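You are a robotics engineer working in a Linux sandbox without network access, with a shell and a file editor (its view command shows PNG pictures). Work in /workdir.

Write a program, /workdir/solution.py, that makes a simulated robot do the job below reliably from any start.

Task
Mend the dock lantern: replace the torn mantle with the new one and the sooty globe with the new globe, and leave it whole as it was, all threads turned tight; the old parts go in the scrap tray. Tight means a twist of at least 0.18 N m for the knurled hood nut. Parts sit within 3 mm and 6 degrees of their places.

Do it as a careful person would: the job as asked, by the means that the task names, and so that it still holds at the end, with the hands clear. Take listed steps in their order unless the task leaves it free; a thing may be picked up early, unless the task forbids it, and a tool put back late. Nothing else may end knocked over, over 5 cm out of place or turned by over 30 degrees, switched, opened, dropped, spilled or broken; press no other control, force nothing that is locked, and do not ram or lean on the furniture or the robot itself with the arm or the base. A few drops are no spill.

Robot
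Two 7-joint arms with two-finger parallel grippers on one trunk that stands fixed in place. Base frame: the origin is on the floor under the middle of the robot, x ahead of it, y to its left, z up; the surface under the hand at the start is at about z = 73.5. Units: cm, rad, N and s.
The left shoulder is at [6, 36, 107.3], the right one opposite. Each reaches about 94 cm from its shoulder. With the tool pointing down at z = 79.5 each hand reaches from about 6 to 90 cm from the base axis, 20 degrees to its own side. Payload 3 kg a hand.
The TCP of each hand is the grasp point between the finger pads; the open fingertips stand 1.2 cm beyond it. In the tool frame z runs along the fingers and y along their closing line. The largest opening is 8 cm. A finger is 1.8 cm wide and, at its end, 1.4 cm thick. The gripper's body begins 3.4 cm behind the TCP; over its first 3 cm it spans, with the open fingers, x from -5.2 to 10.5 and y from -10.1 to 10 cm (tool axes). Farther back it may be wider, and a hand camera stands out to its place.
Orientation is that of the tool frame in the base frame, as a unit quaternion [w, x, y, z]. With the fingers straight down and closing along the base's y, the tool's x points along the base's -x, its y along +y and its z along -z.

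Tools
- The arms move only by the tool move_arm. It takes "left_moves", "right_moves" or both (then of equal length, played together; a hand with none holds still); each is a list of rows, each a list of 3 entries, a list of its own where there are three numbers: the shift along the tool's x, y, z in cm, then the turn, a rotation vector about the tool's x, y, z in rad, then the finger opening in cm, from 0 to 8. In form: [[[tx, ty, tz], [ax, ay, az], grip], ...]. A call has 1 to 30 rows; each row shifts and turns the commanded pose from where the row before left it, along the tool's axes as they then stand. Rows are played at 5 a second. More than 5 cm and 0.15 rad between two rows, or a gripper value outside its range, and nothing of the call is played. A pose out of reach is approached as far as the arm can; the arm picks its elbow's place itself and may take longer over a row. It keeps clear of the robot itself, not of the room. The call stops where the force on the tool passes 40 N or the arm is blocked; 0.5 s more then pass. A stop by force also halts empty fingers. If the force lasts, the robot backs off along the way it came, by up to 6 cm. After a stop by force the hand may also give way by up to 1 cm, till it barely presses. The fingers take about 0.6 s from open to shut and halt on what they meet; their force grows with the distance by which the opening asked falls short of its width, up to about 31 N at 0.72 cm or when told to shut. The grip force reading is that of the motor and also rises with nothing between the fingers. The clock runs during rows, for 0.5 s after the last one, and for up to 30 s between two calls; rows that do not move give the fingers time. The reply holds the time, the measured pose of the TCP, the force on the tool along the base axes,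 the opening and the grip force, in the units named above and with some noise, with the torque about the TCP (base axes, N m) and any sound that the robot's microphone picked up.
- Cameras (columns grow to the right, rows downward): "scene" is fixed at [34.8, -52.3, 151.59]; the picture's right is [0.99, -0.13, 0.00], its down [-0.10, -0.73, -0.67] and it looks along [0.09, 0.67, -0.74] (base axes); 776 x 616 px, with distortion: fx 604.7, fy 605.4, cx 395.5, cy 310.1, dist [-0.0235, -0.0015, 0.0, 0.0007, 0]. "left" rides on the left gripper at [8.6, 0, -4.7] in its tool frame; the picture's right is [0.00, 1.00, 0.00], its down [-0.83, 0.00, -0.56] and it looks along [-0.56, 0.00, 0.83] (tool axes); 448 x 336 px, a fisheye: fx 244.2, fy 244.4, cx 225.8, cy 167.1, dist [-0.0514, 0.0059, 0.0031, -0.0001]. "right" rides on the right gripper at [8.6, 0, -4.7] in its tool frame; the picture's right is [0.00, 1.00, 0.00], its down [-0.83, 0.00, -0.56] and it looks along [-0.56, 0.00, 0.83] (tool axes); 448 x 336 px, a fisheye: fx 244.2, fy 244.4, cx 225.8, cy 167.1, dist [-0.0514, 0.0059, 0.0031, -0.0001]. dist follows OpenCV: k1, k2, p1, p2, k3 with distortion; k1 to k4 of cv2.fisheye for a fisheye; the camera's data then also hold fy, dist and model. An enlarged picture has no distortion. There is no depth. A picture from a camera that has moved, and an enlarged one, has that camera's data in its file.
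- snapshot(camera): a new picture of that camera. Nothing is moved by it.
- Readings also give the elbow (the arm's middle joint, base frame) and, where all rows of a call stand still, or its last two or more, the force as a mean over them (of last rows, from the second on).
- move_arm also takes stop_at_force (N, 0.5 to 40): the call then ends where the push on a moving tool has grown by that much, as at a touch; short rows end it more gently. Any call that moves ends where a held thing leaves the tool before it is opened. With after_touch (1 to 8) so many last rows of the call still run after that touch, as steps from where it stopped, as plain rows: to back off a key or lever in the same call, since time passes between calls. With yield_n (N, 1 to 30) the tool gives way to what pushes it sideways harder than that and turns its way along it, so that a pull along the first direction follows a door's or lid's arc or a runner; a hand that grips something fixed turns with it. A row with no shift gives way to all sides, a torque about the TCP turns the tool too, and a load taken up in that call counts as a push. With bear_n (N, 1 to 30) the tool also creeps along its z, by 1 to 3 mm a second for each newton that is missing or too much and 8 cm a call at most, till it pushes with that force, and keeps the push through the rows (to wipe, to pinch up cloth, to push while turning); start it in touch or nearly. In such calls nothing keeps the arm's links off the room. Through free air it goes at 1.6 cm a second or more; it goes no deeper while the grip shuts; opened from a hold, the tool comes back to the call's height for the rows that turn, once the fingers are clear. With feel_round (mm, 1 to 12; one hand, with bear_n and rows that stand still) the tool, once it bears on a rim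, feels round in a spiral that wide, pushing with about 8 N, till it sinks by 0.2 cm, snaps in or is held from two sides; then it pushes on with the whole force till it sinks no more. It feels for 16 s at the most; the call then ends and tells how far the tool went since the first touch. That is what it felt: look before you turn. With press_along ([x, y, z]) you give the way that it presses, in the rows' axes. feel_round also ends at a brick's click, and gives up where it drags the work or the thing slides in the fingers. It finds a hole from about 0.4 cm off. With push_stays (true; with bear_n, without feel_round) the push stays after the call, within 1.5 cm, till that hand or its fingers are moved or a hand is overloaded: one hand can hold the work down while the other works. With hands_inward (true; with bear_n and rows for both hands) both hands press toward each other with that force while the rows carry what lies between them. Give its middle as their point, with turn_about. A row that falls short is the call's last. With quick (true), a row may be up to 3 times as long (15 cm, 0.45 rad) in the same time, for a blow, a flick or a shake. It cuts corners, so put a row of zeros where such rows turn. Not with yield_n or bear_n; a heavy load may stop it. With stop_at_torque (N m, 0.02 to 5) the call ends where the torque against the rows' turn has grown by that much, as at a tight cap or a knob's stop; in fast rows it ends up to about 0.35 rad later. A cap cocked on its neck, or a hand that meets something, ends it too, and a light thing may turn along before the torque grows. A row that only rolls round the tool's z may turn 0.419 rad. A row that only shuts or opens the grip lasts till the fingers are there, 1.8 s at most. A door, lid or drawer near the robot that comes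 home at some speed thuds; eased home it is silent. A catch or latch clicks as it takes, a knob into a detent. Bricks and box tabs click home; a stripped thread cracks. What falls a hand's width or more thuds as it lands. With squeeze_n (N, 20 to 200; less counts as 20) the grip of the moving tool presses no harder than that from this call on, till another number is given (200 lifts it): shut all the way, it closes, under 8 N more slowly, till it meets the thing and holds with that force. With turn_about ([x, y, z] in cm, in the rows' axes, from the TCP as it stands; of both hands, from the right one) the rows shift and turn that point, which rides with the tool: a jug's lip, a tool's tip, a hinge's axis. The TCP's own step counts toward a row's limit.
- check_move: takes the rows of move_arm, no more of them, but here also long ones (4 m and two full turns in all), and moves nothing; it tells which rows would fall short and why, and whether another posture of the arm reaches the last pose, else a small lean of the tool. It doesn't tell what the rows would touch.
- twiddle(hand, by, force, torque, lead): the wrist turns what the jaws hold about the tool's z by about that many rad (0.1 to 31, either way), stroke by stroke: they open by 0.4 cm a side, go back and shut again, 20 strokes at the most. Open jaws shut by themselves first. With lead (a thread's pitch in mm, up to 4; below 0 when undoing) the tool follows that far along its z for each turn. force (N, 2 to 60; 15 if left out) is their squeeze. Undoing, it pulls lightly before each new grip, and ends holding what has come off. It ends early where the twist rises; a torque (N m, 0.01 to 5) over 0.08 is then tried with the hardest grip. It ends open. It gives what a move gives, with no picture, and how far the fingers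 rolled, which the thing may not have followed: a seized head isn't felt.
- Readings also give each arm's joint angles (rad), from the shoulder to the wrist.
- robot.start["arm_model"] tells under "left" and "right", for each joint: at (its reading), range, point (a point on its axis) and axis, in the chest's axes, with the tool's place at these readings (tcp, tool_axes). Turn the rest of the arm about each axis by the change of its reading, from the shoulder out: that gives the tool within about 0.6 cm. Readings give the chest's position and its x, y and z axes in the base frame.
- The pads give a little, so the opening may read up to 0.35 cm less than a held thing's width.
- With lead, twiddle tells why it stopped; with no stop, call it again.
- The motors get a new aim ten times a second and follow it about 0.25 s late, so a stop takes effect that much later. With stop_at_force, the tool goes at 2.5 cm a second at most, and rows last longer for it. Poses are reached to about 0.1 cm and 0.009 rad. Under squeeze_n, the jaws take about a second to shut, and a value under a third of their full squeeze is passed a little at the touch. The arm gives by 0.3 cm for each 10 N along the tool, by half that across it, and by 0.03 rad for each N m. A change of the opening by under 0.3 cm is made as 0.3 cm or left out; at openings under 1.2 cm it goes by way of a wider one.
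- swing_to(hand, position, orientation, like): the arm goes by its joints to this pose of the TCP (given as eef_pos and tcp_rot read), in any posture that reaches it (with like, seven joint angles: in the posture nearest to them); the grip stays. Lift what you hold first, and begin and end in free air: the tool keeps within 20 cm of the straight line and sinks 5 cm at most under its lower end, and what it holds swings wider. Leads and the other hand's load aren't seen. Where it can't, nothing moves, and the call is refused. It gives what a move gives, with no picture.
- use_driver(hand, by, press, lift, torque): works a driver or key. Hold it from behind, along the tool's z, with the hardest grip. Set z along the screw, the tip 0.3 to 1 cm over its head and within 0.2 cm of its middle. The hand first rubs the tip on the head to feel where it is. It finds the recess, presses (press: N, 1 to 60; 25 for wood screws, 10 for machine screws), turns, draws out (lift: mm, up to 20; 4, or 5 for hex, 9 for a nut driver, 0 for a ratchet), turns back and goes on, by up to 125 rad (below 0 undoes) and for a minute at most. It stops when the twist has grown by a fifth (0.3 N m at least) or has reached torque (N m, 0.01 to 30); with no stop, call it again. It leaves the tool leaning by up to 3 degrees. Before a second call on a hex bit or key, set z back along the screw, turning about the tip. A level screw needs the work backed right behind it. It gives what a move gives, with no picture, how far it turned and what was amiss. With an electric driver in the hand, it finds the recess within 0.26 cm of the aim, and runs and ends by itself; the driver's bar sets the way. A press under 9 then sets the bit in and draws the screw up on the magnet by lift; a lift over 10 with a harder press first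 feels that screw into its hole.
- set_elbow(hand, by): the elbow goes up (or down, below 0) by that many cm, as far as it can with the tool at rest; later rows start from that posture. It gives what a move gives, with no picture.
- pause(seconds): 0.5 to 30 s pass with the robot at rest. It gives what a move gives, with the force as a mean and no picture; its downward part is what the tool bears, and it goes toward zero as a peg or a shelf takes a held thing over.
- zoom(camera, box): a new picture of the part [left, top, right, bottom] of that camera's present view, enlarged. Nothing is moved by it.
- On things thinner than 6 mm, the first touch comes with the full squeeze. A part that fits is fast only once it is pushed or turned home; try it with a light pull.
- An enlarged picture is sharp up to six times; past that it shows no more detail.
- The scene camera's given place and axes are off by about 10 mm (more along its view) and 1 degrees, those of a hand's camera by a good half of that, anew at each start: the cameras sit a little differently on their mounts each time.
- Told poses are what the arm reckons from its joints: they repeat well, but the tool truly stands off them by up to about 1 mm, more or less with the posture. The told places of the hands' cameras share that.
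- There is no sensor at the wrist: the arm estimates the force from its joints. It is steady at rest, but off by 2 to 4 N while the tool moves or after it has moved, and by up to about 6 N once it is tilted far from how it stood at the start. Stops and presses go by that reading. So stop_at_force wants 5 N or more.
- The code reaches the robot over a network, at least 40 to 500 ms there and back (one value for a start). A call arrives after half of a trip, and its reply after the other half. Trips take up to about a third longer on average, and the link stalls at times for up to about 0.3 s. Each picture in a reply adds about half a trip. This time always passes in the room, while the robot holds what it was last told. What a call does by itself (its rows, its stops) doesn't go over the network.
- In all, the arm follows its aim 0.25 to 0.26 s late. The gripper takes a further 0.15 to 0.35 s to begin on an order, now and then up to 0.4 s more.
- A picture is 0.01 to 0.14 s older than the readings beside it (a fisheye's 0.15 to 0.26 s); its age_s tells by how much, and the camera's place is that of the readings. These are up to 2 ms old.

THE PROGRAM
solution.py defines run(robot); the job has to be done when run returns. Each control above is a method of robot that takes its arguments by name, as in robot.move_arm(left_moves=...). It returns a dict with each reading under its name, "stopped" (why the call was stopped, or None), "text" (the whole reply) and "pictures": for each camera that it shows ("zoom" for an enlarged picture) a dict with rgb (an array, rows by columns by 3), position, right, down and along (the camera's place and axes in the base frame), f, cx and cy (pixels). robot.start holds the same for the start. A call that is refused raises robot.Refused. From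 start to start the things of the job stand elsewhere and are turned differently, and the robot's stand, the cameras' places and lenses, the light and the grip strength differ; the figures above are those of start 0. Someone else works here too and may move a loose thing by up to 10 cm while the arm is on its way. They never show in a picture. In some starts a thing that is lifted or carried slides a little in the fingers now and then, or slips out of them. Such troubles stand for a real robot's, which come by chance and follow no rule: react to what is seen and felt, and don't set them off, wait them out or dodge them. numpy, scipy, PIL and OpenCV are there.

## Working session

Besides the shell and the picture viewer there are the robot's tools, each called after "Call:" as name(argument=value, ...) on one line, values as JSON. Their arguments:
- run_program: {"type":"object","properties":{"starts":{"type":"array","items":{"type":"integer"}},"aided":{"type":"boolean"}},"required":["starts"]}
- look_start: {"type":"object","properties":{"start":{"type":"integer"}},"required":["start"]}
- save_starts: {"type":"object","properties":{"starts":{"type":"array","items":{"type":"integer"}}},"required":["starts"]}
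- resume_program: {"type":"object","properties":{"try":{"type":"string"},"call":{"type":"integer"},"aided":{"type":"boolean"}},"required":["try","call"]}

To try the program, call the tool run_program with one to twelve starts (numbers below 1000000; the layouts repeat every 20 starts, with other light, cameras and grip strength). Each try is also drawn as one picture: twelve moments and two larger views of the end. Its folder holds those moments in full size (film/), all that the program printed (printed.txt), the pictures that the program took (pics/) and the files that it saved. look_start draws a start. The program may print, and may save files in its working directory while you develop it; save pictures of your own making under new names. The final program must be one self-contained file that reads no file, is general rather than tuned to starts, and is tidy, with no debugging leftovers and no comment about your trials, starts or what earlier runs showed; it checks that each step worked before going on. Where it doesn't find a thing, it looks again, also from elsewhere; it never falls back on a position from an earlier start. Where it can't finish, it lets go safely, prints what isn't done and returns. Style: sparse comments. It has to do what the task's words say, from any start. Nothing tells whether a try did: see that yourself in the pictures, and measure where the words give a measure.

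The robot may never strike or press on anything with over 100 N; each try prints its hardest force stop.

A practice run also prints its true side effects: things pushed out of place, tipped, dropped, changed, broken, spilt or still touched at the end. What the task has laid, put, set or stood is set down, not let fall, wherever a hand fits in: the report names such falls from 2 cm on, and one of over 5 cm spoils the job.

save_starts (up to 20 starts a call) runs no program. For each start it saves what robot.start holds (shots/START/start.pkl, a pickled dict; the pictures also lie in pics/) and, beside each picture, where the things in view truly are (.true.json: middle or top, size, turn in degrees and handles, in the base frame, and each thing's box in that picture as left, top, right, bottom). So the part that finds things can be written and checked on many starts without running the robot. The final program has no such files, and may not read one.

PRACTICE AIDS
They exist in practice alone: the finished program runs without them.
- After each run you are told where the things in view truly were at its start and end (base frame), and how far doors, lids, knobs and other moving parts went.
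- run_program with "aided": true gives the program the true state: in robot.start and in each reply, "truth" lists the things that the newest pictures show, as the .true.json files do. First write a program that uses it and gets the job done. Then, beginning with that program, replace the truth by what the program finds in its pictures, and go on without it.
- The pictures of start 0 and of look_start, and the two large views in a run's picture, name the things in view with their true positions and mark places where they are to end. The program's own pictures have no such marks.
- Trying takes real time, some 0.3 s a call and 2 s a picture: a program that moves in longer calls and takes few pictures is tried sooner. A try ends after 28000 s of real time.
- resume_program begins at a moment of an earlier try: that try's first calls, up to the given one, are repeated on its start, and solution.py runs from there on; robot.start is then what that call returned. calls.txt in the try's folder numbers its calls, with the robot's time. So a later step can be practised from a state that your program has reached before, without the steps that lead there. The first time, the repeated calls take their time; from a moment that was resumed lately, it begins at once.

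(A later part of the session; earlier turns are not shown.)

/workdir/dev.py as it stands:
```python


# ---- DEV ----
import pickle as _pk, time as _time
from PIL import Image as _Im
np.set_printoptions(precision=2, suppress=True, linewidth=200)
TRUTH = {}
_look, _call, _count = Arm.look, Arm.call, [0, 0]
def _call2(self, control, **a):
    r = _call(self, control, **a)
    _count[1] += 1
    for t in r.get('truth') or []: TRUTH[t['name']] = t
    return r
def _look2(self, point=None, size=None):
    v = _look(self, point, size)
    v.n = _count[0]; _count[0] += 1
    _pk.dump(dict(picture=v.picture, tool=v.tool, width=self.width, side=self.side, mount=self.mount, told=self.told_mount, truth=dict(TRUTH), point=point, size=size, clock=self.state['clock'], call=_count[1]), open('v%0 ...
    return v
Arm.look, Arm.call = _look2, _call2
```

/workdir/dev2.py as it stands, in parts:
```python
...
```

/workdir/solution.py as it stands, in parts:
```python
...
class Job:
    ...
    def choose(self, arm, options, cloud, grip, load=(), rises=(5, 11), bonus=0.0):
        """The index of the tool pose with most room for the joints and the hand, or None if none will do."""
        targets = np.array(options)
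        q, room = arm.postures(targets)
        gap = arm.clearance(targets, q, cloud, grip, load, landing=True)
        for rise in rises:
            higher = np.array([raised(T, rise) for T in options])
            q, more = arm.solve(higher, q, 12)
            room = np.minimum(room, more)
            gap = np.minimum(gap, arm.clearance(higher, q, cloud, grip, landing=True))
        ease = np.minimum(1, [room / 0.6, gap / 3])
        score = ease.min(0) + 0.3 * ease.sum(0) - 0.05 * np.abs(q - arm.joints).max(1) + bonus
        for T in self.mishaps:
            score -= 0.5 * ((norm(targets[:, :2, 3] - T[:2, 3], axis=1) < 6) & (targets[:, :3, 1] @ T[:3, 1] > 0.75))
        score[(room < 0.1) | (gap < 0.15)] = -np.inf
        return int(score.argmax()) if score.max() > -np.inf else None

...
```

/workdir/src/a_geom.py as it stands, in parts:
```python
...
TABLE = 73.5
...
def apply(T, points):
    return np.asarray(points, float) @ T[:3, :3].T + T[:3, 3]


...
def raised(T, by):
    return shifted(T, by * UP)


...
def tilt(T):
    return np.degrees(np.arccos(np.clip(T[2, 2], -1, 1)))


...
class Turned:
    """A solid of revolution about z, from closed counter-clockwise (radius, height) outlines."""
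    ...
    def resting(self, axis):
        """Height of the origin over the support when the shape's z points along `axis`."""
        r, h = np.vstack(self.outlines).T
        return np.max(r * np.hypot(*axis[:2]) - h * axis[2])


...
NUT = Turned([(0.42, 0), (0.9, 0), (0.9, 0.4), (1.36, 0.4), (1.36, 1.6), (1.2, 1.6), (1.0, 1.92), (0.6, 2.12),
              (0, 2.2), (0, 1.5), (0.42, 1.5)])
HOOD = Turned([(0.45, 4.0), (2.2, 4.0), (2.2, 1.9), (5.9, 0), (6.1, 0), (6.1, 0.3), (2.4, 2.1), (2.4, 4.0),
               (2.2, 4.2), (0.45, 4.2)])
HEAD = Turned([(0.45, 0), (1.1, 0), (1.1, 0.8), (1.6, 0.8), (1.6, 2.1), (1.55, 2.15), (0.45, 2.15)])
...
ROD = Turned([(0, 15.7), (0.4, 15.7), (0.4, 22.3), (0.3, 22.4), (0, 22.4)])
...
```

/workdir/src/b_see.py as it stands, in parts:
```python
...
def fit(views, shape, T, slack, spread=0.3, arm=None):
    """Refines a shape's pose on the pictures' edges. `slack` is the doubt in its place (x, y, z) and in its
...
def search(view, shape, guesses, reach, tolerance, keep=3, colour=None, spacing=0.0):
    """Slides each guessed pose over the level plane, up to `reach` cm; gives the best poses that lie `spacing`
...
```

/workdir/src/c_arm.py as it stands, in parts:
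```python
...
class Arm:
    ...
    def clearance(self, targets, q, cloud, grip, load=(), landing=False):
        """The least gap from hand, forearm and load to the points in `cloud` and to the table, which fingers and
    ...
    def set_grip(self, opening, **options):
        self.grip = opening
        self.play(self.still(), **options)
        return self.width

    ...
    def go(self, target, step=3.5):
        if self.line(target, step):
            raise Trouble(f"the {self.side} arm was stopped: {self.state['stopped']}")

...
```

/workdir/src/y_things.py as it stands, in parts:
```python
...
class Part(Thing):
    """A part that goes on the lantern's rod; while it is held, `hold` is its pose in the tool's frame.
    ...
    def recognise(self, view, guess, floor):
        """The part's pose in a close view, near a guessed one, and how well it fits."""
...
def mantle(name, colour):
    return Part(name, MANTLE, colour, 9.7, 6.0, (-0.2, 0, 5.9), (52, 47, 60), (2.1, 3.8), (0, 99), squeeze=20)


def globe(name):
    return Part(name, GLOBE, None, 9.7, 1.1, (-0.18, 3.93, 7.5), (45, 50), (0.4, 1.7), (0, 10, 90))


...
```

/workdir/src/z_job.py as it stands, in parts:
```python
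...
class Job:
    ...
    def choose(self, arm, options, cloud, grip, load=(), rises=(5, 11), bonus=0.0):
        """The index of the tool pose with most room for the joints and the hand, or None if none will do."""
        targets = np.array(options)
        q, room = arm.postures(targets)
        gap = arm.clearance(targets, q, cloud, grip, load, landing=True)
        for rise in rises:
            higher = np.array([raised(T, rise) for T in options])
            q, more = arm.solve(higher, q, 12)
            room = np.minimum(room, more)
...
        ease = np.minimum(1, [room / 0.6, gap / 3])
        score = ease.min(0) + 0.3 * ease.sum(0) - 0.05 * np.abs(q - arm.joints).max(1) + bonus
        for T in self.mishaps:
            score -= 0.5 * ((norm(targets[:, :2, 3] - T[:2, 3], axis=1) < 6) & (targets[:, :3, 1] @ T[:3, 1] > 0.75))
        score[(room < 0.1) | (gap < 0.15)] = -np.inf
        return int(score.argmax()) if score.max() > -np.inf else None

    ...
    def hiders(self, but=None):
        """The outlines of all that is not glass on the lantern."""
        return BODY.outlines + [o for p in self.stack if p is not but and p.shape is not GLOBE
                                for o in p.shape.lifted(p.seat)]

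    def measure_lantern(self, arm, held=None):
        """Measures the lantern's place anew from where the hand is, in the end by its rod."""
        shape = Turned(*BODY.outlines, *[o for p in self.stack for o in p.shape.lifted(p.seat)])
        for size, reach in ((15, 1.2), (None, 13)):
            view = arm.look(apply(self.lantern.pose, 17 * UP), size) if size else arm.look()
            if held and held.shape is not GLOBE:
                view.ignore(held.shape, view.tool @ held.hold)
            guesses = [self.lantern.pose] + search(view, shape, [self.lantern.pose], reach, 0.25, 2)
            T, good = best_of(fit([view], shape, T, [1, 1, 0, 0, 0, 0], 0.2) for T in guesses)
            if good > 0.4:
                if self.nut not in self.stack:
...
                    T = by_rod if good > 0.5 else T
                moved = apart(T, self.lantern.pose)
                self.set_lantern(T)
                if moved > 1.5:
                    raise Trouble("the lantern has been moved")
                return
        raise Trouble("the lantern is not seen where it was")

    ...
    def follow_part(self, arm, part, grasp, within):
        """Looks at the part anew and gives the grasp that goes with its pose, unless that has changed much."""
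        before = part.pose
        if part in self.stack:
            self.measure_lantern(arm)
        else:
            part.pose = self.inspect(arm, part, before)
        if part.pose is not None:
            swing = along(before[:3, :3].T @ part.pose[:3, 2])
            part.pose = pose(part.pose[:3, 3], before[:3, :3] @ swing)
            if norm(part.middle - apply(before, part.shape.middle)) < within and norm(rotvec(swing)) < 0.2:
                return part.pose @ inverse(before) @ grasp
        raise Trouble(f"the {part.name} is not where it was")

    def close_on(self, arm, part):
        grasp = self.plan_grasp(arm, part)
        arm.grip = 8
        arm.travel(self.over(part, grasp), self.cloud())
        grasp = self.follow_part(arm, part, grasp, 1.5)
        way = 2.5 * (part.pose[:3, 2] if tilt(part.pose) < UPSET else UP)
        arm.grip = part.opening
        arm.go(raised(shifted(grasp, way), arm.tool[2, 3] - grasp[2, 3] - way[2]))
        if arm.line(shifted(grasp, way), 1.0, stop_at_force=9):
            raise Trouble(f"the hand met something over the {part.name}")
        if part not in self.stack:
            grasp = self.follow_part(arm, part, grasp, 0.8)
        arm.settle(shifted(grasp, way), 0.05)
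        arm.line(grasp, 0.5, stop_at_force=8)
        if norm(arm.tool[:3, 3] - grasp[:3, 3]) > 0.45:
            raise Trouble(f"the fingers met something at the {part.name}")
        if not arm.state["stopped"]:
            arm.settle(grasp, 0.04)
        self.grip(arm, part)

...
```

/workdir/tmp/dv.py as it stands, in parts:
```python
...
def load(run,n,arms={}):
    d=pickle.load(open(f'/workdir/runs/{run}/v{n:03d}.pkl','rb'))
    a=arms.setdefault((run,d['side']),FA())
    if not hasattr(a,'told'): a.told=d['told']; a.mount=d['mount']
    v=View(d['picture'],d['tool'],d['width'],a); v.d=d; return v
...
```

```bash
        arm.load = apply(part.hold, part.shape.surface())
        rise = self.lantern.pose[2, 3] + ROD_TOP + 1.5 - part.pose[2, 3] if self.on_lantern(part) else 5
        self.stack = [p for p in self.stack if p is not part]
        if arm.line(raised(arm.tool, rise), 0.5, stop_at_force=10) and self.between_fingers(arm, part):
            raise Trouble(f"the {part.name} did not come up freely")
        self.check_hold(arm, part)

    def check_hold(self, arm, part):
        """Makes sure that the part is still held, and measures how it sits in the fingers."""
        if not self.between_fingers(arm, part):
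            raise Trouble(f"the {part.name} slipped out")
        view = arm.look(apply(arm.tool @ part.hold, part.shape.middle), part.span)
        slack = [0.15, 0.15, 0.15, 0.005, 0.015, 0]
        fits = [fit([view], part.shape, view.tool @ part.hold, slack, 0.12)]
        for drop, angle in grid((0, 0.4, 0.8), (0, -0.2, 0.2)):
            swung = raised(view.tool @ pose(R=spin([0, angle, 0])) @ part.hold, -drop)
            T, good = fit([view], part.shape, swung, np.multiply(slack, [1, 1, 1.5, 1, 4 if angle else 1, 0]), 0.25)
            fits.append((T, good - (0.12 if angle else 0.05)))
        T, good = best_of(fits)
        if good > 0.35:
            part.hold = inverse(view.tool) @ T
            arm.load = apply(part.hold, part.shape.surface())

    def let_go(self, arm, part):
        part.pose = arm.tool @ part.hold
        part.last_seen, part.hold, arm.load = part.middle, None, np.zeros((0, 3))
        arm.set_grip(part.opening, squeeze_n=200)

    # putting parts

    def plan_release(self, arm, part, goals, cloud, rises=(5, 11)):
        """Of the poses in which the part may end, turned any way about the vertical, the one that suits the arm."""
        options = [pose(g[:3, 3], spin(a * UP) @ g[:3, :3]) for g in goals for a in np.radians(range(0, 360, 10))]
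        tools = [T @ inverse(part.hold) for T in options]
        bonus = -0.2 * (np.arange(len(options)) // 36) / len(goals)
        best = self.choose(arm, tools, cloud, part.opening, arm.load, rises, bonus)
        if best is None:
            raise Trouble(f"there is no room to put the {part.name}")
        return options[best]

    def free_spots(self, arm, part):
        """Places on the bare table, between the things that stand on it, the roomiest and nearest first."""
        standing, foot = self.known(part, *self.stack), self.lantern.pose[:2, 3]
        marks = np.vstack([t.points()[:, :2] for t in standing if t in (self.tray, self.board, self.leaflet)]
                          + [foot, foot + [20, 0]]).astype(np.float32)
        hull = cv2.convexHull(marks)
        spots = grid(*np.linspace(marks.min(0), marks.max(0), 45).T)
        inside = np.array([cv2.pointPolygonTest(hull, (float(x), float(y)), True) for x, y in spots])
        room = cKDTree(np.vstack([t.points()[:, :2] for t in standing])).query(spots)[0] - part.shape.radius
        off = spots - foot
        worth = np.minimum(room, 8) - 0.12 * norm(off, axis=1) - 0.4 * np.maximum(0, -arm.sign * off[:, 1])
        chosen = []
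        for i in np.argsort(-worth):
            spot = np.r_[spots[i], TABLE]
            if (len(chosen) < 6 and inside[i] > 0.5 * part.shape.radius and room[i] > 1.5
                    and self.floor(spot) == TABLE and all(norm(spot - other) > 5 for other in chosen)):
                chosen.append(spot)
        if not chosen:
            raise Trouble(f"there is no free place for the {part.name}")
        return chosen

    def lower(self, arm, part, goal):
        """Sets the held part down at a pose and looks at where it stands."""
        arm.travel(raised(goal, 3) @ inverse(part.hold), self.cloud())
        self.check_hold(arm, part)
        tool = goal @ inverse(part.hold)
        arm.go(raised(tool, 1.8))
        touched = arm.line(raised(tool, -1.2), 0.25, stop_at_force=5)
        if not touched or arm.tool[2, 3] > tool[2, 3] + 1.0 or not self.between_fingers(arm, part):
            raise Trouble(f"the {part.name} did not touch down where it should")
        self.let_go(arm, part)
        arm.go(raised(arm.tool, 6), 1.5)
        arm.set_grip(8)
        part.pose = self.inspect(arm, part, part.pose)

    def park(self, arm, part):
        goals = [pose(spot) for spot in self.free_spots(arm, part)]
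        self.lower(arm, part, self.plan_release(arm, part, goals, self.cloud()))

    def scrap(self, arm, part):
        self.measure_tray(arm, part)
        ends = [pose(apply(self.tray.pose, (x, 0, TRAY_FLOOR))) for x in (-4.3, 4.3)]
        for other in self.parts:
            if other is not part and self.in_tray(other):
                ends = [max(ends, key=lambda T: apart(T, other.pose))]
        self.lower(arm, part, self.plan_release(arm, part, ends, self.cloud()))
        self.measure_tray(arm, part)

    def thread_on(self, arm, part, R=None):
        """Lowers the held part, with axes R, over the rod as far as it goes."""
        clear = ROD_TOP + 2.5 - part.seat
        if R is None:
            seat, cloud = raised(self.lantern.pose, part.seat), self.cloud(self.lantern, *self.stack)
            R = self.plan_release(arm, part, [seat], cloud, (5, clear + 1))[:3, :3]

        def tool_at(rise):
            return pose(self.lantern.pose[:3, 3] + (part.seat + rise) * UP, R) @ inverse(part.hold)

        def left():
            return arm.tool[2, 3] - tool_at(0)[2, 3]

        high = tool_at(clear)
        arm.travel(shifted(high, -6.5 * unit(high[:3, 0] * [1, 1, 0])), self.cloud())
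        self.check_hold(arm, part)
        self.measure_lantern(arm, part)
        arm.go(tool_at(clear))
        arm.settle(tool_at(clear), 0.06)
        if not arm.line(tool_at(part.entry + 0.5), 0.5, stop_at_force=7):
            arm.settle(tool_at(part.entry + 0.5), 0.025)
        down = arm.tool[:3, :3].T @ -UP
        wriggle = [[STILL, (turn * down).tolist(), 0] for turn in (0, 0, 0.1, 0.1, -0.1, -0.1, -0.1, -0.1, 0.1, 0.1)]
        feel = dict(bear_n=5, feel_round=3)
        for rows, how in ((None, None), (wriggle, dict(bear_n=8)), (arm.still(5), feel), (arm.still(5), feel)):
            if rows:
                arm.play(rows, press_along=down.tolist(), **how)
            arm.line(raised(arm.tool, -left() - 0.6), 0.3, stop_at_force=6)
            if not self.between_fingers(arm, part):
                raise Trouble(f"the {part.name} slipped out")
            if left() < (THREAD + 0.25 if part is self.nut else min(1.0, part.entry / 2)):
                return
        raise Trouble(f"the {part.name} did not go down the rod")

    def leave_seated(self, arm, part):
        """Lets go, backs off and checks in a picture that the part sits in its place."""
        self.let_go(arm, part)
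        arm.go(self.over(part, arm.tool), 1.5)
        arm.set_grip(8)
        if part is self.nut:
            self.measure_lantern(arm)
        self.look_on_rod(arm, part, 0.35)
        if part not in self.stack:
            raise Trouble(f"the {part.name} does not sit in its place")

    def fit_on(self, arm, part):
        self.thread_on(arm, part)
        self.leave_seated(arm, part)

    # the nut

    def wound_up(self, arm, way):
        """The tool pose that grips the seated nut, with the wrist rolled to where a stroke begins."""
        heading = arm.bearing(self.lantern.pose[:3, 3]) - arm.sign * 225 + way * 120
        return pose(apply(self.lantern.pose, self.nut.seat * UP + self.nut.spot), aim(heading))

    @staticmethod
    def twist(arm, step, **stop):
        """Rolls the gripped nut by ten steps while bearing on it; gives the turn made and whether it met the torque."""
        before = arm.tool
        arm.play(arm.still(3), bear_n=PRESS)
        why = arm.play([[STILL, [0, 0, step], 0]] * 10, bear_n=PRESS, **stop)["stopped"]
        turn = np.sign(step) * rotvec(before[:3, :3].T @ arm.tool[:3, :3])[2]
        return (turn + 1) % (2 * np.pi) - 1, "torque" in (why or "")

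    @staticmethod
    def roll_back(arm, back, to):
        """Opens the fingers round the nut and rolls them back for the next stroke."""
        count, arm.grip = int(abs(back) / ROLL) + 1, 3.8
        arm.play(arm.still() + [[[0, 0, -0.4], STILL, arm.grip]] + [[STILL, [0, 0, back / count], arm.grip]] * count)
        arm.settle(to, 0.07)

    def unscrew(self, arm, nut):
        arm.grip = 8
        arm.travel(raised(self.wound_up(arm, -1), 6.5), self.cloud())
        self.measure_lantern(arm)
        start = self.wound_up(arm, -1)
        rise = np.clip(nut.pose[2, 3] - self.lantern.pose[2, 3] - nut.seat, 0, THREAD)
        arm.grip = nut.opening
        arm.go(raised(start, rise + 3))
        if arm.line(raised(start, rise), 0.5, stop_at_force=8):
            raise Trouble("the hand met something over the nut")
        arm.settle(raised(start, rise))
        for _ in range(int(max(0, THREAD - rise - 0.1) / (10 * ROLL * LEAD))):
            self.grip(arm, nut)
            turn, _ = self.twist(arm, -ROLL)
            rise += turn * LEAD
            self.roll_back(arm, turn, raised(start, rise))
        arm.play([[STILL, [0, 0, -ROLL], arm.grip]] * 3)
        for _ in range(5):
            reply = arm.call("twiddle", hand=arm.side, by=-15, force=25, lead=-20 * np.pi * LEAD)
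            if "come off" in (reply["stopped"] or ""):
                self.grip(arm, nut)
                nut.pose = pose(arm.tool[:3, 3] - nut.spot)
                return
        raise Trouble("the nut does not come off")

    def screw_on(self, arm, nut):
        across = self.wound_up(arm, 1)[:3, :3] @ nut.hold[:3, 0]
        self.thread_on(arm, nut, spin(np.arctan2(across[1], across[0]) * UP))
        start, total, firm = self.wound_up(arm, 1), 0.0, 0
        while True:
            turn, met = self.twist(arm, 0.1 if firm else ROLL, stop_at_torque=TIGHT)
            total, firm = total + max(turn, 0.5), firm + 1 if met else 0
            jammed = firm > 1 and total * LEAD < 0.6 * THREAD
            if firm > 1 and not jammed:
                turn += self.twist(arm, 0.05)[0]
            if jammed or firm == 3 or total * LEAD > 1.6 * THREAD:
                break
            self.roll_back(arm, -turn, raised(start, max(0, THREAD - total * LEAD)))
            self.grip(arm, nut)
        self.tight = firm == 3
        self.leave_seated(arm, nut)

    # the whole

    def recover(self, arm, part):
        """After a step that failed: takes stock of the part and gets the hand into free air."""
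        def rise():
            return arm.line(raised(arm.tool, max(2, TABLE + 33 - arm.tool[2, 3])), 0.5, stop_at_force=10)

        self.mishaps.append(arm.tool)
        if part.hold is not None:
            if self.between_fingers(arm, part) and not rise():
                return
            self.let_go(arm, part)
            part.pose = None
        elif arm.width < 7:
            arm.set_grip(min(8, max(part.opening, arm.width + 0.6 * (arm.grip == 0))), squeeze_n=200)
        rise()

    def move(self, arm, part, put, done):
        """Takes a part and puts it somewhere, till it is seen to be there. A part that lay, or that would not go
        on, is first stood on the table and taken anew."""
        anew = False
        for _ in range(12):
            try:
                if part.hold is None:
                    if part.pose is None:
                        self.locate(arm, part)
                    if done(part):
                        return
                    anew = tilt(part.pose) >= UPSET
                    self.take(arm, part)
                (self.park if anew else put)(arm, part)
            except Trouble as trouble:
                print(f"Trying again, as {trouble}.")
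                self.recover(arm, part)
                anew = anew or done == self.seated
        raise Trouble(f"the {part.name} could not be moved")

    def prepare(self):
        self.survey()
        self.withdraw(self.right)
        self.calibrate(self.left)
        place = self.lantern.pose[:3, 3] + [10, 27, 0] if self.board.pose is None else self.board.middle
        for part in (self.new_globe, self.new_mantle):
            self.find(self.left, part, place)
        self.withdraw(self.left)
        self.calibrate(self.right)

    def finish(self):
        self.withdraw(self.right)
        if not self.tight:
            raise Trouble("the nut did not take the full twist")

    def give_up(self):
        """Sets down what is held and clears the hands away, as far as that can be done."""
        for arm in (self.right, self.left):
            try:
                for part in self.parts:
                    if part.hold is not None and len(arm.load):
                        self.mishaps = []
                        self.park(arm, part)
                self.withdraw(arm)
            except (Trouble, self.robot.Refused) as trouble:
                print(f"The {arm.side} hand stays where it is, as {trouble}.")

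    def steps(self):
        right, left = self.right, self.left
        off, away, on = (self.park, self.off_lantern), (self.scrap, self.in_tray), (self.fit_on, self.seated)
        return [("finding the things", self.prepare),
                ("taking the nut off", self.move, right, self.nut, *off),
                ("taking the hood off", self.move, right, self.hood, *off),
                ("taking the burner head off", self.move, right, self.head, *off),
                ("scrapping the sooty globe", self.move, right, self.old_globe, *away),
                ("scrapping the torn mantle", self.move, right, self.old_mantle, *away),
                ("clearing the right hand away", self.withdraw, right),
                ("fitting the new mantle", self.move, left, self.new_mantle, *on),
                ("fitting the new globe", self.move, left, self.new_globe, *on),
                ("clearing the left hand away", self.withdraw, left),
                ("putting the burner head back", self.move, right, self.head, *on),
                ("putting the hood back", self.move, right, self.hood, *on),
                ("screwing the nut on", self.move, right, self.nut, self.screw_on, self.seated),
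                ("making sure that the nut is tight", self.finish)]

    def work(self, steps):
        for i, (_, step, *arguments) in enumerate(steps):
            try:
                self.mishaps = []
                step(*arguments)
            except (Trouble, self.robot.Refused) as trouble:
                print(f"Stopped, as {trouble}. Not done: {'; '.join(name for name, *_ in steps[i:])}.")
                self.give_up()
                return
        print("The lantern is mended.")


def run(robot):
    job = Job(robot)
    job.work(job.steps())
EOF
python - <<'EOF'
s=open('/workdir/src/c_arm.py').read()
s=s.replace('''    def call(self, control''','''    def bearing(self, point):
        """The direction of a point from the shoulder, in degrees."""
        return np.degrees(np.arctan2(*(point - self.pivots[0])[1::-1]))

    def call(self, control''')
open('/workdir/src/c_arm.py','w').write(s)
s=open('/workdir/src/z_job.py').read()
s=s.replace('''        return self.floor(part.middle) == TABLE + TRAY_FLOOR and part.points()[:, 2].min() < TABLE + 1.3''','''        return (part.pose is not None and self.floor(part.middle) == TABLE + TRAY_FLOOR
                and part.points()[:, 2].min() < TABLE + 1.3)''')
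open('/workdir/src/z_job.py','w').write(s)
EOF
cat > dev2.py <<'EOF'

NAMES={'hood nut':'knurled hood nut','hood':'lantern hood','spares board':'lantern spares board','leaflet':'lantern leaflet','lantern':'dock lantern'}
JOB=[None]
def _err(t,T=None):
    T=t.pose if T is None else T
    tr=TRUTH.get(NAMES.get(t.name,t.name))
    if T is None: return 'None'
    m=apply(T,t.shape.middle) if isinstance(t.shape,Turned) else T[:3,3]
    s='%s tilt %.1f'%(m,tilt(T))
    if tr: s+=' ERR %s (true tilt %s)'%(m-tr['centre'],tr.get('tilt'))
    return s
_LOG=open('log.txt','w'); _print=print
def log(*a): _print('%6.1f #%d v%d'%(JOB[0].right.state['clock'],_count[1],_count[0]-1),*a,flush=True,file=_LOG)
def print(*a,**k):
    log('!!',*a); _print('%.0f'%JOB[0].right.state['clock'],*[str(x)[:200] for x in a],flush=True)
def _wrap(cls,name,after=None,before=None):
    f=getattr(cls,name); static=isinstance(cls.__dict__[name],staticmethod)
    def g(self,*a,**k):
        if cls is Job: JOB[0]=self
        b=before(self,*a,**k) if before else None
        r=f(*a,**k) if static else f(self,*a,**k)
        if after: after(self,r,b,*a,**k)
        return r
    g.__name__=name
    setattr(cls,name,g)
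_fit=fit; Q=[]
def fit(*a,**k):
    r=_fit(*a,**k); Q.append(r[1]); return r
def _q():
    s='q%.2f'%max(Q or [0]); Q.clear(); return s
def _clr(*a,**k): Q.clear()
def _hd(T): return 'hd %.0f lean %.0f'%(np.degrees(np.arctan2(T[1,0],T[0,0])),180-tilt(T))
def _st(s):
    st=dict(s.robot.start); st['pictures']={k:{a:b for a,b in p.items() if a!='rgb'} for k,p in st['pictures'].items()}
    _pk.dump(st,open('start.pkl','wb'))
_wrap(Job,'survey',lambda s,r,b:[log(t.name,_err(t)) for t in s.things[:4]],_st)
_wrap(Job,'calibrate',lambda s,r,b,a:log('calib',a.side,a.mount[:3,3]-a.told_mount[:3,3],_err(s.lantern),_q()),_clr)
_wrap(Job,'measure_lantern',lambda s,r,b,a,h=None:log('  lantern moved',s.lantern.pose[:3,3]-b[:3,3],np.array(Q[-4:]),_q()),lambda s,*a:(Q.clear(),s.lantern.pose)[1])
_wrap(Job,'measure_tray',lambda s,r,b,*a:log('  tray',_err(s.tray),_q()),_clr)
_wrap(Job,'inspect',lambda s,r,b,a,p,g:log('  inspect',p.name,'None' if r is None else _err(p,r),_q()),_clr)
_wrap(Job,'find',None,lambda s,a,p,pl:log(' find',p.name,np.array(pl)))
_wrap(Job,'close_on',lambda s,r,b,a,p:log(' closed',p.name,a.width,a.state[a.side+'_finger_force'],_hd(a.tool),a.joints))
def _ch(s,r,b,a,p):
    D=inverse(b)@p.hold
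    log('  hold',p.name,'w',a.width,'d',apply(D,p.shape.middle)-p.shape.middle,np.degrees(rotvec(D[:3,:3])),_q(),_err(p,a.tool@p.hold).split('tilt',1)[1])
_wrap(Job,'check_hold',_ch,lambda s,a,p:(Q.clear(),p.hold)[1])
_wrap(Job,'let_go',lambda s,r,b,a,p:log(' let go',p.name,_err(p),_hd(a.tool),a.joints))
_wrap(Job,'look_on_rod',lambda s,r,b,a,p,l:log(' on rod',p.name,p in s.stack,_err(p),np.array(Q),_q()),_clr)
def _tw(s,r,b,a,step,**k):
    x=''
    if TRUTH and (step>0 or 0):
        a.call('snapshot',camera=a.side) if r[1] or step<0.2 else 0
        n,l=TRUTH['knurled hood nut'],TRUTH['dock lantern']; x=(n['centre'],(n['yaw']-l['yaw'])%360,l['yaw']) if r[1] or step<0.2 else ''
    log('   twist %.2f'%step,'%.2f'%r[0],r[1],a.tool[:3,3],a.state[a.side+'_contact_force'],a.state[a.side+'_torque'],a.state[a.side+'_finger_force'],x)
_wrap(Job,'twist',_tw)
def _mv(s,a,p,put,done):
    log('MOVE',p.name,put.__name__)
    step=[i for i,x in enumerate(s.steps()) if len(x)>4 and x[3] is p and x[4]==put][0]
    _pk.dump(dict(step=step,poses={t.name:(t.pose,getattr(t,'last_seen',None)) for t in s.things},stack=[p.name for p in s.stack],arms={a.side:(a.mount,a.told_mount) for a in (s.left,s.right)}),open('state%03d.pkl'%_count[1],'wb'))
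_wrap(Job,'move',None,_mv)
def _cl(s,r,b,c,**k):
    for l in r['text'].split('\n'):
        if 'sound' in l or 'hear' in l or 'microphone' in l: log('   SOUND',l)
    if c in('twiddle','swing_to') or k.get('press_along') or (r['stopped'] and not k.get('stop_at_force') and not k.get('stop_at_torque')): log('   ',c,'feel' if k.get('feel_round') else 'wriggle' if k.get('press_along') else '',s.tool[:3,3],r.get('fingers rolled',''),r['stopped'])
    elif r['stopped'] and not k.get('stop_at_torque'): log('    touch',s.tool[:3,3],r[s.side+'_contact_force'],r['stopped'][28:70])
_wrap(Arm,'call',_cl)
_wrap(Job,'work',None,lambda s,st:0)
EOF
./build.sh dev && awk 'length>120' solution.py | head
```

```text
1406 solution.py
                    by_rod, good = fit([view], Turned(*ROD.outlines, among=self.hiders()), T, [0.2, 0.2, 0, 0, 0, 0], 0.1)
    _pk.dump(dict(picture=v.picture, tool=v.tool, width=self.width, side=self.side, mount=self.mount, told=self.told_mount, truth=dict(TRUTH), point=point, size=size, clock=self.state['clock'], call=_count[1]), open('v%03d.pkl' % v.n, 'wb'))
NAMES={'hood nut':'knurled hood nut','hood':'lantern hood','spares board':'lantern spares board','leaflet':'lantern leaflet','lantern':'dock lantern'}
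_wrap(Job,'measure_lantern',lambda s,r,b,a,h=None:log('  lantern moved',s.lantern.pose[:3,3]-b[:3,3],np.array(Q[-4:]),_q()),lambda s,*a:(Q.clear(),s.lantern.pose)[1])
_wrap(Job,'close_on',lambda s,r,b,a,p:log(' closed',p.name,a.width,a.state[a.side+'_finger_force'],_hd(a.tool),a.joints))
    log('  hold',p.name,'w',a.width,'d',apply(D,p.shape.middle)-p.shape.middle,np.degrees(rotvec(D[:3,:3])),_q(),_err(p,a.tool@p.hold).split('tilt',1)[1])
        n,l=TRUTH['knurled hood nut'],TRUTH['dock lantern']; x=(n['centre'],(n['yaw']-l['yaw'])%360,l['yaw']) if r[1] or step<0.2 else ''
    log('   twist %.2f'%step,'%.2f'%r[0],r[1],a.tool[:3,3],a.state[a.side+'_contact_force'],a.state[a.side+'_torque'],a.state[a.side+'_finger_force'],x)
    _pk.dump(dict(step=step,poses={t.name:(t.pose,getattr(t,'last_seen',None)) for t in s.things},stack=[p.name for p in s.stack],arms={a.side:(a.mount,a.told_mount) for a in (s.left,s.right)}),open('state%03d.pkl'%_count[1],'wb'))
    if c in('twiddle','swing_to') or k.get('press_along') or (r['stopped'] and not k.get('stop_at_force') and not k.get('stop_at_torque')): log('   ',c,'feel' if k.get('feel_round') else 'wriggle' if k.get('press_along') else '',s.tool[:3,3],r.get('fingers rolled',''),r['stopped'])
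```

```bash
cd /workdir && python - <<'EOF'
s=open('/workdir/src/z_job.py').read()
s=s.replace('''            gap = np.minimum(gap, arm.clearance(higher, q, cloud, grip, landing=True))''','''            gap = np.minimum(gap, arm.clearance(higher, q, cloud, 8, landing=True))''')
s=s.replace('''        if part in self.stack:
            arm.grip = part.opening
        arm.go(raised(shifted''','''        arm.grip = part.opening
        arm.go(raised(shifted''')
s=s.replace('''            grasp = self.follow_part(arm, part, grasp, 0.8)
            arm.set_grip(part.opening)
''','''            grasp = self.follow_part(arm, part, grasp, 0.8)
''')
s=s.replace('''                    by_rod, good = fit([view], Turned(*ROD.outlines, among=self.hiders()), T, [0.2, 0.2, 0, 0, 0, 0], 0.1)
''','''                    rod = Turned(*ROD.outlines, among=self.hiders())
                    by_rod, good = fit([view], rod, T, [0.2, 0.2, 0, 0, 0, 0], 0.1)
''')
open('/workdir/src/z_job.py','w').write(s)
EOF
cat > tmp/r1.py <<'EOF'
exec(open('/workdir/tmp/dv.py').read())
import re
P={'hood nut':Part("hood nut", NUT, None, 21.1, 1.3, (0, 0, 1.6), (0,), (2.7, 4.2), (0, 90, 180)),'hood':Part("hood", HOOD, "red", 16.9, 1.5, (0, 0, 3.5), (0,), (4.7, 6.4), (0, 180)),
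'burner head':Part("burner head", HEAD, None, 15.7, 6.7, (0, 0, 2.25), (40, 46), (3.0, 4.1), (0, 58, 90, 180)),'torn mantle':mantle('torn mantle','grey'),'new mantle':mantle('new mantle','white'),'sooty globe':globe('sooty globe'),'new globe':globe('new globe')}
NAMES={'hood nut':'knurled hood nut','hood':'lantern hood'}
for run in sys.argv[1:]:
    f=f'/workdir/runs/{run}/log.txt'
    import os
    if not os.path.exists(f): f=f'/workdir/runs/{run}/printed.txt'
    for l in open(f):
        m=re.search(r'v(\d+) +inspect ([a-z ]+) [\[N]',l)
        if not m: continue
        n,name=int(m[1]),m[2]; p=P[name]; v=load(run,n); v.arm.mount=v.d['mount']
        t=v.d['truth'].get(NAMES.get(name,name))
        if not t: continue
        c=np.array(t['centre'])
        if c[2]>85: continue
        fl=TABLE+(0.9 if abs(t['foot_top_z'][0]-74.4)<.15 else 0.4 if abs(t['foot_top_z'][0]-73.9)<.15 else 0)
        t0=time.time(); T,q=p.recognise(v,p.resting(v.d['point'],fl),fl)
        print(run,n,name,'ERR',apply(T,p.shape.middle)-c,'tilt %.1f/%d q%.2f  %.1fs'%(tilt(T),t['tilt'],q,time.time()-t0))
EOF
python tmp/r1.py 015_start4 015_start7 015_start3 015_start0 014_start1 014_start5 014_start18 014_start7
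```

```text
015_start4 9 new globe ERR [ 0.02 -0.04 -0.08] tilt 0.0/0 q0.88  0.1s
015_start4 11 new mantle ERR [-0.04  0.05  0.06] tilt 0.0/0 q0.98  0.1s
015_start4 21 hood nut ERR [-0.08  0.07 -0.01] tilt 0.0/0 q0.83  0.9s
015_start4 25 hood ERR [-0.12  0.12 -0.02] tilt 0.0/0 q0.89  0.1s
015_start4 29 burner head ERR [-0.1  -0.02 -0.1 ] tilt 0.0/0 q1.02  0.1s
015_start4 34 sooty globe ERR [ 0.01 -0.   -0.03] tilt 0.0/0 q0.95  0.1s
015_start4 39 torn mantle ERR [-0.09  0.1   0.01] tilt 0.0/0 q0.98  0.1s
015_start4 40 new mantle ERR [-0.07  0.01  0.03] tilt 0.0/0 q0.92  0.1s
015_start4 45 new globe ERR [ 0.04  0.01 -0.08] tilt 0.0/0 q0.90  0.1s
015_start4 50 burner head ERR [-0.1   0.02 -0.01] tilt 0.0/0 q0.95  0.1s
015_start4 55 hood ERR [-0.08  0.09 -0.02] tilt 0.0/0 q0.93  0.1s
015_start4 60 hood nut ERR [-0.08  0.05 -0.02] tilt 0.0/0 q0.84  0.8s
015_start7 9 new globe ERR [-0.11 -0.04 -0.08] tilt 11.3/11 q0.84  0.4s
015_start7 11 new mantle ERR [0.   0.   0.05] tilt 0.0/0 q0.96  0.1s
015_start7 21 hood nut ERR [ 0.08 -0.03 -0.  ] tilt 0.0/0 q0.80  0.7s
015_start7 25 hood ERR [ 0.   -0.1  -0.01] tilt 0.0/0 q0.90  0.1s
015_start7 29 burner head ERR [ 0.04 -0.08 -0.06] tilt 0.0/0 q0.97  0.1s
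015_start7 34 sooty globe ERR [ 0.01  0.02 -0.03] tilt 0.0/0 q0.87  0.1s
015_start7 39 torn mantle ERR [ 0.   -0.04  0.01] tilt 0.0/0 q0.93  0.1s
015_start7 40 new mantle ERR [0.03 0.01 0.05] tilt 0.0/0 q0.86  0.5s
015_start7 45 new globe ERR [-0.05  0.01 -0.12] tilt 11.4/11 q0.89  0.4s
015_start7 50 burner head ERR [ 0.01 -0.1  -0.03] tilt 0.0/0 q0.96  0.1s
015_start7 63 hood ERR [-0.03 -0.03 -0.03] tilt 0.0/0 q0.92  0.1s
015_start7 68 hood nut ERR [ 0.07 -0.07 -0.04] tilt 0.0/0 q0.92  0.1s
015_start7 69 hood nut ERR [ 5.55 -5.82  0.24] tilt 85.0/0 q0.21  0.8s
015_start7 71 hood nut ERR [-0.01  0.01 -0.05] tilt 0.0/0 q0.94  0.1s
015_start7 72 hood nut ERR [-0.02 -0.01 -0.02] tilt 0.0/0 q0.86  0.8s
015_start3 9 new globe ERR [ 0.08  0.05 -0.13] tilt 0.0/0 q0.86  0.1s
015_start3 11 new mantle ERR [ 0.07  0.06 -0.09] tilt 101.2/99 q0.91  0.4s
015_start3 21 hood nut ERR [ 0.02 -0.01  0.  ] tilt 0.0/0 q0.78  0.9s
015_start0 9 new globe ERR [-0.07 -0.06 -0.12] tilt 0.0/0 q0.87  0.1s
015_start0 11 new mantle ERR [-0.02  0.03  0.05] tilt 0.0/0 q0.96  0.1s
015_start0 21 hood nut ERR [ 0.02 -0.03 -0.02] tilt 0.0/0 q0.82  0.9s
015_start0 25 hood ERR [-0.03  0.04 -0.03] tilt 0.0/0 q0.92  0.1s
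```

```bash
cd /workdir && ls && cat build.sh && wc -l src/* dev.py dev2.py && cat src/a_geom.py
```

```text
__pycache__
build.sh
dev.py
dev2.py
exp.py
kin.py
lib0.py
lib1.py
mkresume.py
pics
runs
shots
solution.py
src
start0
tmp
#!/bin/bash
cd /workdir
case $1 in
 exp) cat src/[a-y]_*.py dev.py exp.py > solution.py;;
 dev) cat src/*.py dev.py dev2.py > solution.py;;
 final) cat src/*.py > solution.py;;
esac
python -m py_compile solution.py && wc -l solution.py
  188 src/a_geom.py
  193 src/b_see.py
  230 src/c_arm.py
   84 src/y_things.py
  624 src/z_job.py
   19 dev.py
   67 dev2.py
 1405 total
"""Mends the dock lantern: new mantle and globe on, old ones in the scrap tray. Units: cm, N, rad."""
import cv2
import numpy as np
from scipy.spatial import cKDTree
from scipy.spatial.transform import Rotation

TABLE = 73.5
TRAY_FLOOR, BOARD_TOP, ROD_TOP = 0.4, 0.9, 22.4
LEAD = 0.125 / (2 * np.pi)  # the nut's travel for each radian
THREAD = 0.8                # the nut's travel from its seat to the thread's end
TIGHT = 0.25                # N m
PRESS = 12                  # on the nut, so that the lantern doesn't turn along
ROLL = 0.418                # the longest roll of one row
UPSET = 35                  # degrees of tilt from which a part has to be stood up
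UP = np.array([0.0, 0.0, 1.0])
norm = np.linalg.norm


# ---- geometry: a pose is a 4 x 4 matrix ----

def unit(v):
    return np.asarray(v, float) / (norm(v, axis=-1, keepdims=True) + 1e-12)


def spin(vector):
    return Rotation.from_rotvec(vector).as_matrix()


def rotvec(R):
    return Rotation.from_matrix(R).as_rotvec()


def pose(place=(0, 0, 0), R=np.eye(3)):
    T = np.eye(4)
    T[:3, :3], T[:3, 3] = R, place
    return T


def inverse(T):
    return pose(-T[:3, :3].T @ T[:3, 3], T[:3, :3].T)


def apply(T, points):
    return np.asarray(points, float) @ T[:3, :3].T + T[:3, 3]


def shifted(T, by):
    return pose(T[:3, 3] + by, T[:3, :3])


def raised(T, by):
    return shifted(T, by * UP)


def aim(heading, lean=0.0):
    """Tool axes with the camera toward `heading` and the fingers leaning that way (degrees)."""
    return spin(np.radians(heading) * UP) @ spin([0, np.radians(180 - lean), 0]) @ spin(np.pi * UP)


def along(axis):
    """The least rotation that takes the vertical to `axis`."""
    side = np.cross(UP, axis)
    way = unit(side) if norm(side) > 1e-9 else np.array([1.0, 0, 0])
    return spin(way * np.arctan2(norm(side), axis[2]))


def tilt(T):
    return np.degrees(np.arccos(np.clip(T[2, 2], -1, 1)))


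def apart(A, B):
    """Horizontal distance between two poses."""
    return norm(A[:2, 3] - B[:2, 3])


def grid(xs, ys):
    return np.stack(np.meshgrid(xs, ys), -1).reshape(-1, 2)


# ---- shapes ----

class Turned:
    """A solid of revolution about z, from closed counter-clockwise (radius, height) outlines."""
    CELL = 0.025

    def __init__(self, *outlines, among=()):
        """`among` are the outlines of other solids on the same axis, which may hide this one."""
        self.outlines = [np.array(o, float) for o in outlines]
        corners = np.vstack(self.outlines)
        self.radius, self.height = corners.max(0)
        self.middle = UP * (corners[:, 1].min() + self.height) / 2
        columns, rows = (np.vstack([corners, *among]).max(0) / self.CELL).astype(int) + 6
        solid = np.zeros((rows, columns), np.uint8)
        for o in [*self.outlines, *among]:
            cv2.fillPoly(solid, [np.round(o / self.CELL + [0, 1]).astype(np.int32)], 1)
        self.solid = cv2.erode(solid, np.ones((3, 3), np.uint8)) > 0

    def lifted(self, by):
        return [o + [0, by] for o in self.outlines]

    def hides(self, points, eye):
        reach = norm(np.multiply(self.solid.shape, [1, 2])) * self.CELL
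        ray = points[:, None] + unit(eye - points)[:, None] * np.arange(0.1, min(reach, 16), 0.12)[:, None]
        row = np.clip(np.round(ray[..., 2] / self.CELL + 1), 0, self.solid.shape[0] - 1).astype(int)
        col = np.minimum(np.round(norm(ray[..., :2], axis=-1) / self.CELL), self.solid.shape[1] - 1).astype(int)
        return self.solid[row, col].any(1)

    def edges(self, eye, step):
        """Points and tangents of the rims and silhouettes that are seen from `eye`."""
        out, bearing = np.hypot(*eye[:2]) + 1e-6, np.arctan2(eye[1], eye[0])
        points, tangents = [], []
        for o in self.outlines:
            sides = np.roll(o, -1, 0) - o
            normals = unit(sides[:, ::-1] * [1, -1])
            for (r, h), side, n, before in zip(o, sides, normals, np.roll(normals, 1, 0)):
                if r > 0:
                    a = np.linspace(0, 2 * np.pi, max(16, int(2 * np.pi * r / step)), endpoint=False)
                    sight = np.c_[out * np.cos(a - bearing) - r, np.full(len(a), eye[2] - h)]
                    front, back = sight @ n > 0, sight @ before > 0
                    a = a[(front | back) if n @ before < 0.8 else (front != back)]
                    points.append(np.c_[r * np.cos(a), r * np.sin(a), np.full(len(a), h)])
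                    tangents.append(np.c_[-np.sin(a), np.cos(a), 0 * a])
                cosine = (r - n[1] * (eye[2] - h) / n[0]) / out if abs(n[0]) > 0.05 else 2
                if abs(cosine) < 1 and r + side[0] / 2 > 0 and n[0] > 0:
                    count = max(1, int(norm(side) / step * min(1, 0.2 + out / abs(eye[2] - h))))
                    line = [r, h] + (np.arange(count)[:, None] + 0.5) / count * side
                    for a in bearing + np.array([1, -1]) * np.arccos(cosine):
                        to3d = np.array([[np.cos(a), np.sin(a), 0], [0, 0, 1]])
                        points.append(line @ to3d)
                        tangents.append(np.tile(unit(side) @ to3d, (count, 1)))
        points, tangents = np.vstack(points), np.vstack(tangents)
        seen = ~self.hides(points, eye)
        return points[seen], tangents[seen]

    def surface(self):
        points = []
        for o in self.outlines:
            for a, b in zip(o, np.roll(o, -1, 0)):
                for r, h in np.linspace(a, b, int(norm(b - a)) + 1, endpoint=False):
                    t = np.linspace(0, 2 * np.pi, int(8 * r) + 1, endpoint=False)
                    points.append(np.c_[r * np.cos(t), r * np.sin(t), np.full(len(t), h)])
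        return np.vstack(points)

    def resting(self, axis):
        """Height of the origin over the support when the shape's z points along `axis`."""
        r, h = np.vstack(self.outlines).T
        return np.max(r * np.hypot(*axis[:2]) - h * axis[2])


class Panels:
    """A thing known by the edges of a parallelogram (a corner and two sides) and filled by `solid` ones."""

    def __init__(self, face, *solid):
        self.face, self.solid = np.array(face, float), np.array(solid or [face], float)
        self.radius = norm(self.face[1] + self.face[2]) / 2
        self.middle = self.face[0] + (self.face[1] + self.face[2]) / 2

    def edges(self, eye, step):
        corner, a, b = self.face
        points, tangents = [], []
        for start, side in ((corner, a), (corner, b), (corner + a, b), (corner + b, a)):
            share = np.linspace(0.08, 0.92, max(4, int(norm(side) / step)))
            points.append(start + share[:, None] * side)
            tangents.append(np.tile(unit(side), (len(share), 1)))
        return np.vstack(points), np.vstack(tangents)

    def surface(self):
        return np.vstack([corner + grid(np.linspace(0, 1, int(norm(a)) + 2), np.linspace(0, 1, int(norm(b)) + 2))
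                          @ [a, b] for corner, a, b in self.solid])


NUT = Turned([(0.42, 0), (0.9, 0), (0.9, 0.4), (1.36, 0.4), (1.36, 1.6), (1.2, 1.6), (1.0, 1.92), (0.6, 2.12),
              (0, 2.2), (0, 1.5), (0.42, 1.5)])
HOOD = Turned([(0.45, 4.0), (2.2, 4.0), (2.2, 1.9), (5.9, 0), (6.1, 0), (6.1, 0.3), (2.4, 2.1), (2.4, 4.0),
               (2.2, 4.2), (0.45, 4.2)])
HEAD = Turned([(0.45, 0), (1.1, 0), (1.1, 0.8), (1.6, 0.8), (1.6, 2.1), (1.55, 2.15), (0.45, 2.15)])
MANTLE = Turned([(0.7, 0), (1.1, 0), (1.1, 1.0), (1.55, 1.75), (1.65, 2.65), (1.5, 3.7), (1.1, 4.5), (1.1, 5.7),
                 (0.7, 5.7)])
GLOBE = Turned([(3.75, 0), (4.1, 0), (4.1, 8.0), (3.75, 8.0)])
ROD = Turned([(0, 15.7), (0.4, 15.7), (0.4, 22.3), (0.3, 22.4), (0, 22.4)])
BODY = Turned([(0, 0), (5.8, 0), (5.8, 4.5), (5.2, 6), (3.6, 6.8), (3.6, 9.2), (4.7, 9.2), (4.7, 10.8), (4.38, 10.8),
               (4.38, 9.7), (0.6, 9.7), (0.6, 15.7), (0, 15.7)], *ROD.outlines)
TRAY = Panels(((-10, -7.5, 3), (20, 0, 0), (0, 15, 0)),
              *[((-10, y, 0), (20, 0, 0), (0, 0, 3)) for y in (-7.5, 7.5)],
              *[((x, -7.5, 0), (0, 15, 0), (0, 0, 3)) for x in (-10, 10)])
BOARD = Panels(*[((-10, -6, 0.9), (20, 0, 0), (0, 12, 0))] * 2,
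               *[((x, 0, 0.9), (1, 0, 0), (0, 0, 2)) for x in (-6, 5)])
LEAFLET = Panels(*[((-21, -9.65, 0), (42, 0, 0), (0, 15, 26.5))] * 2, ((-21, 9.65, 0), (42, 0, 0), (0, -10, 16)))
```

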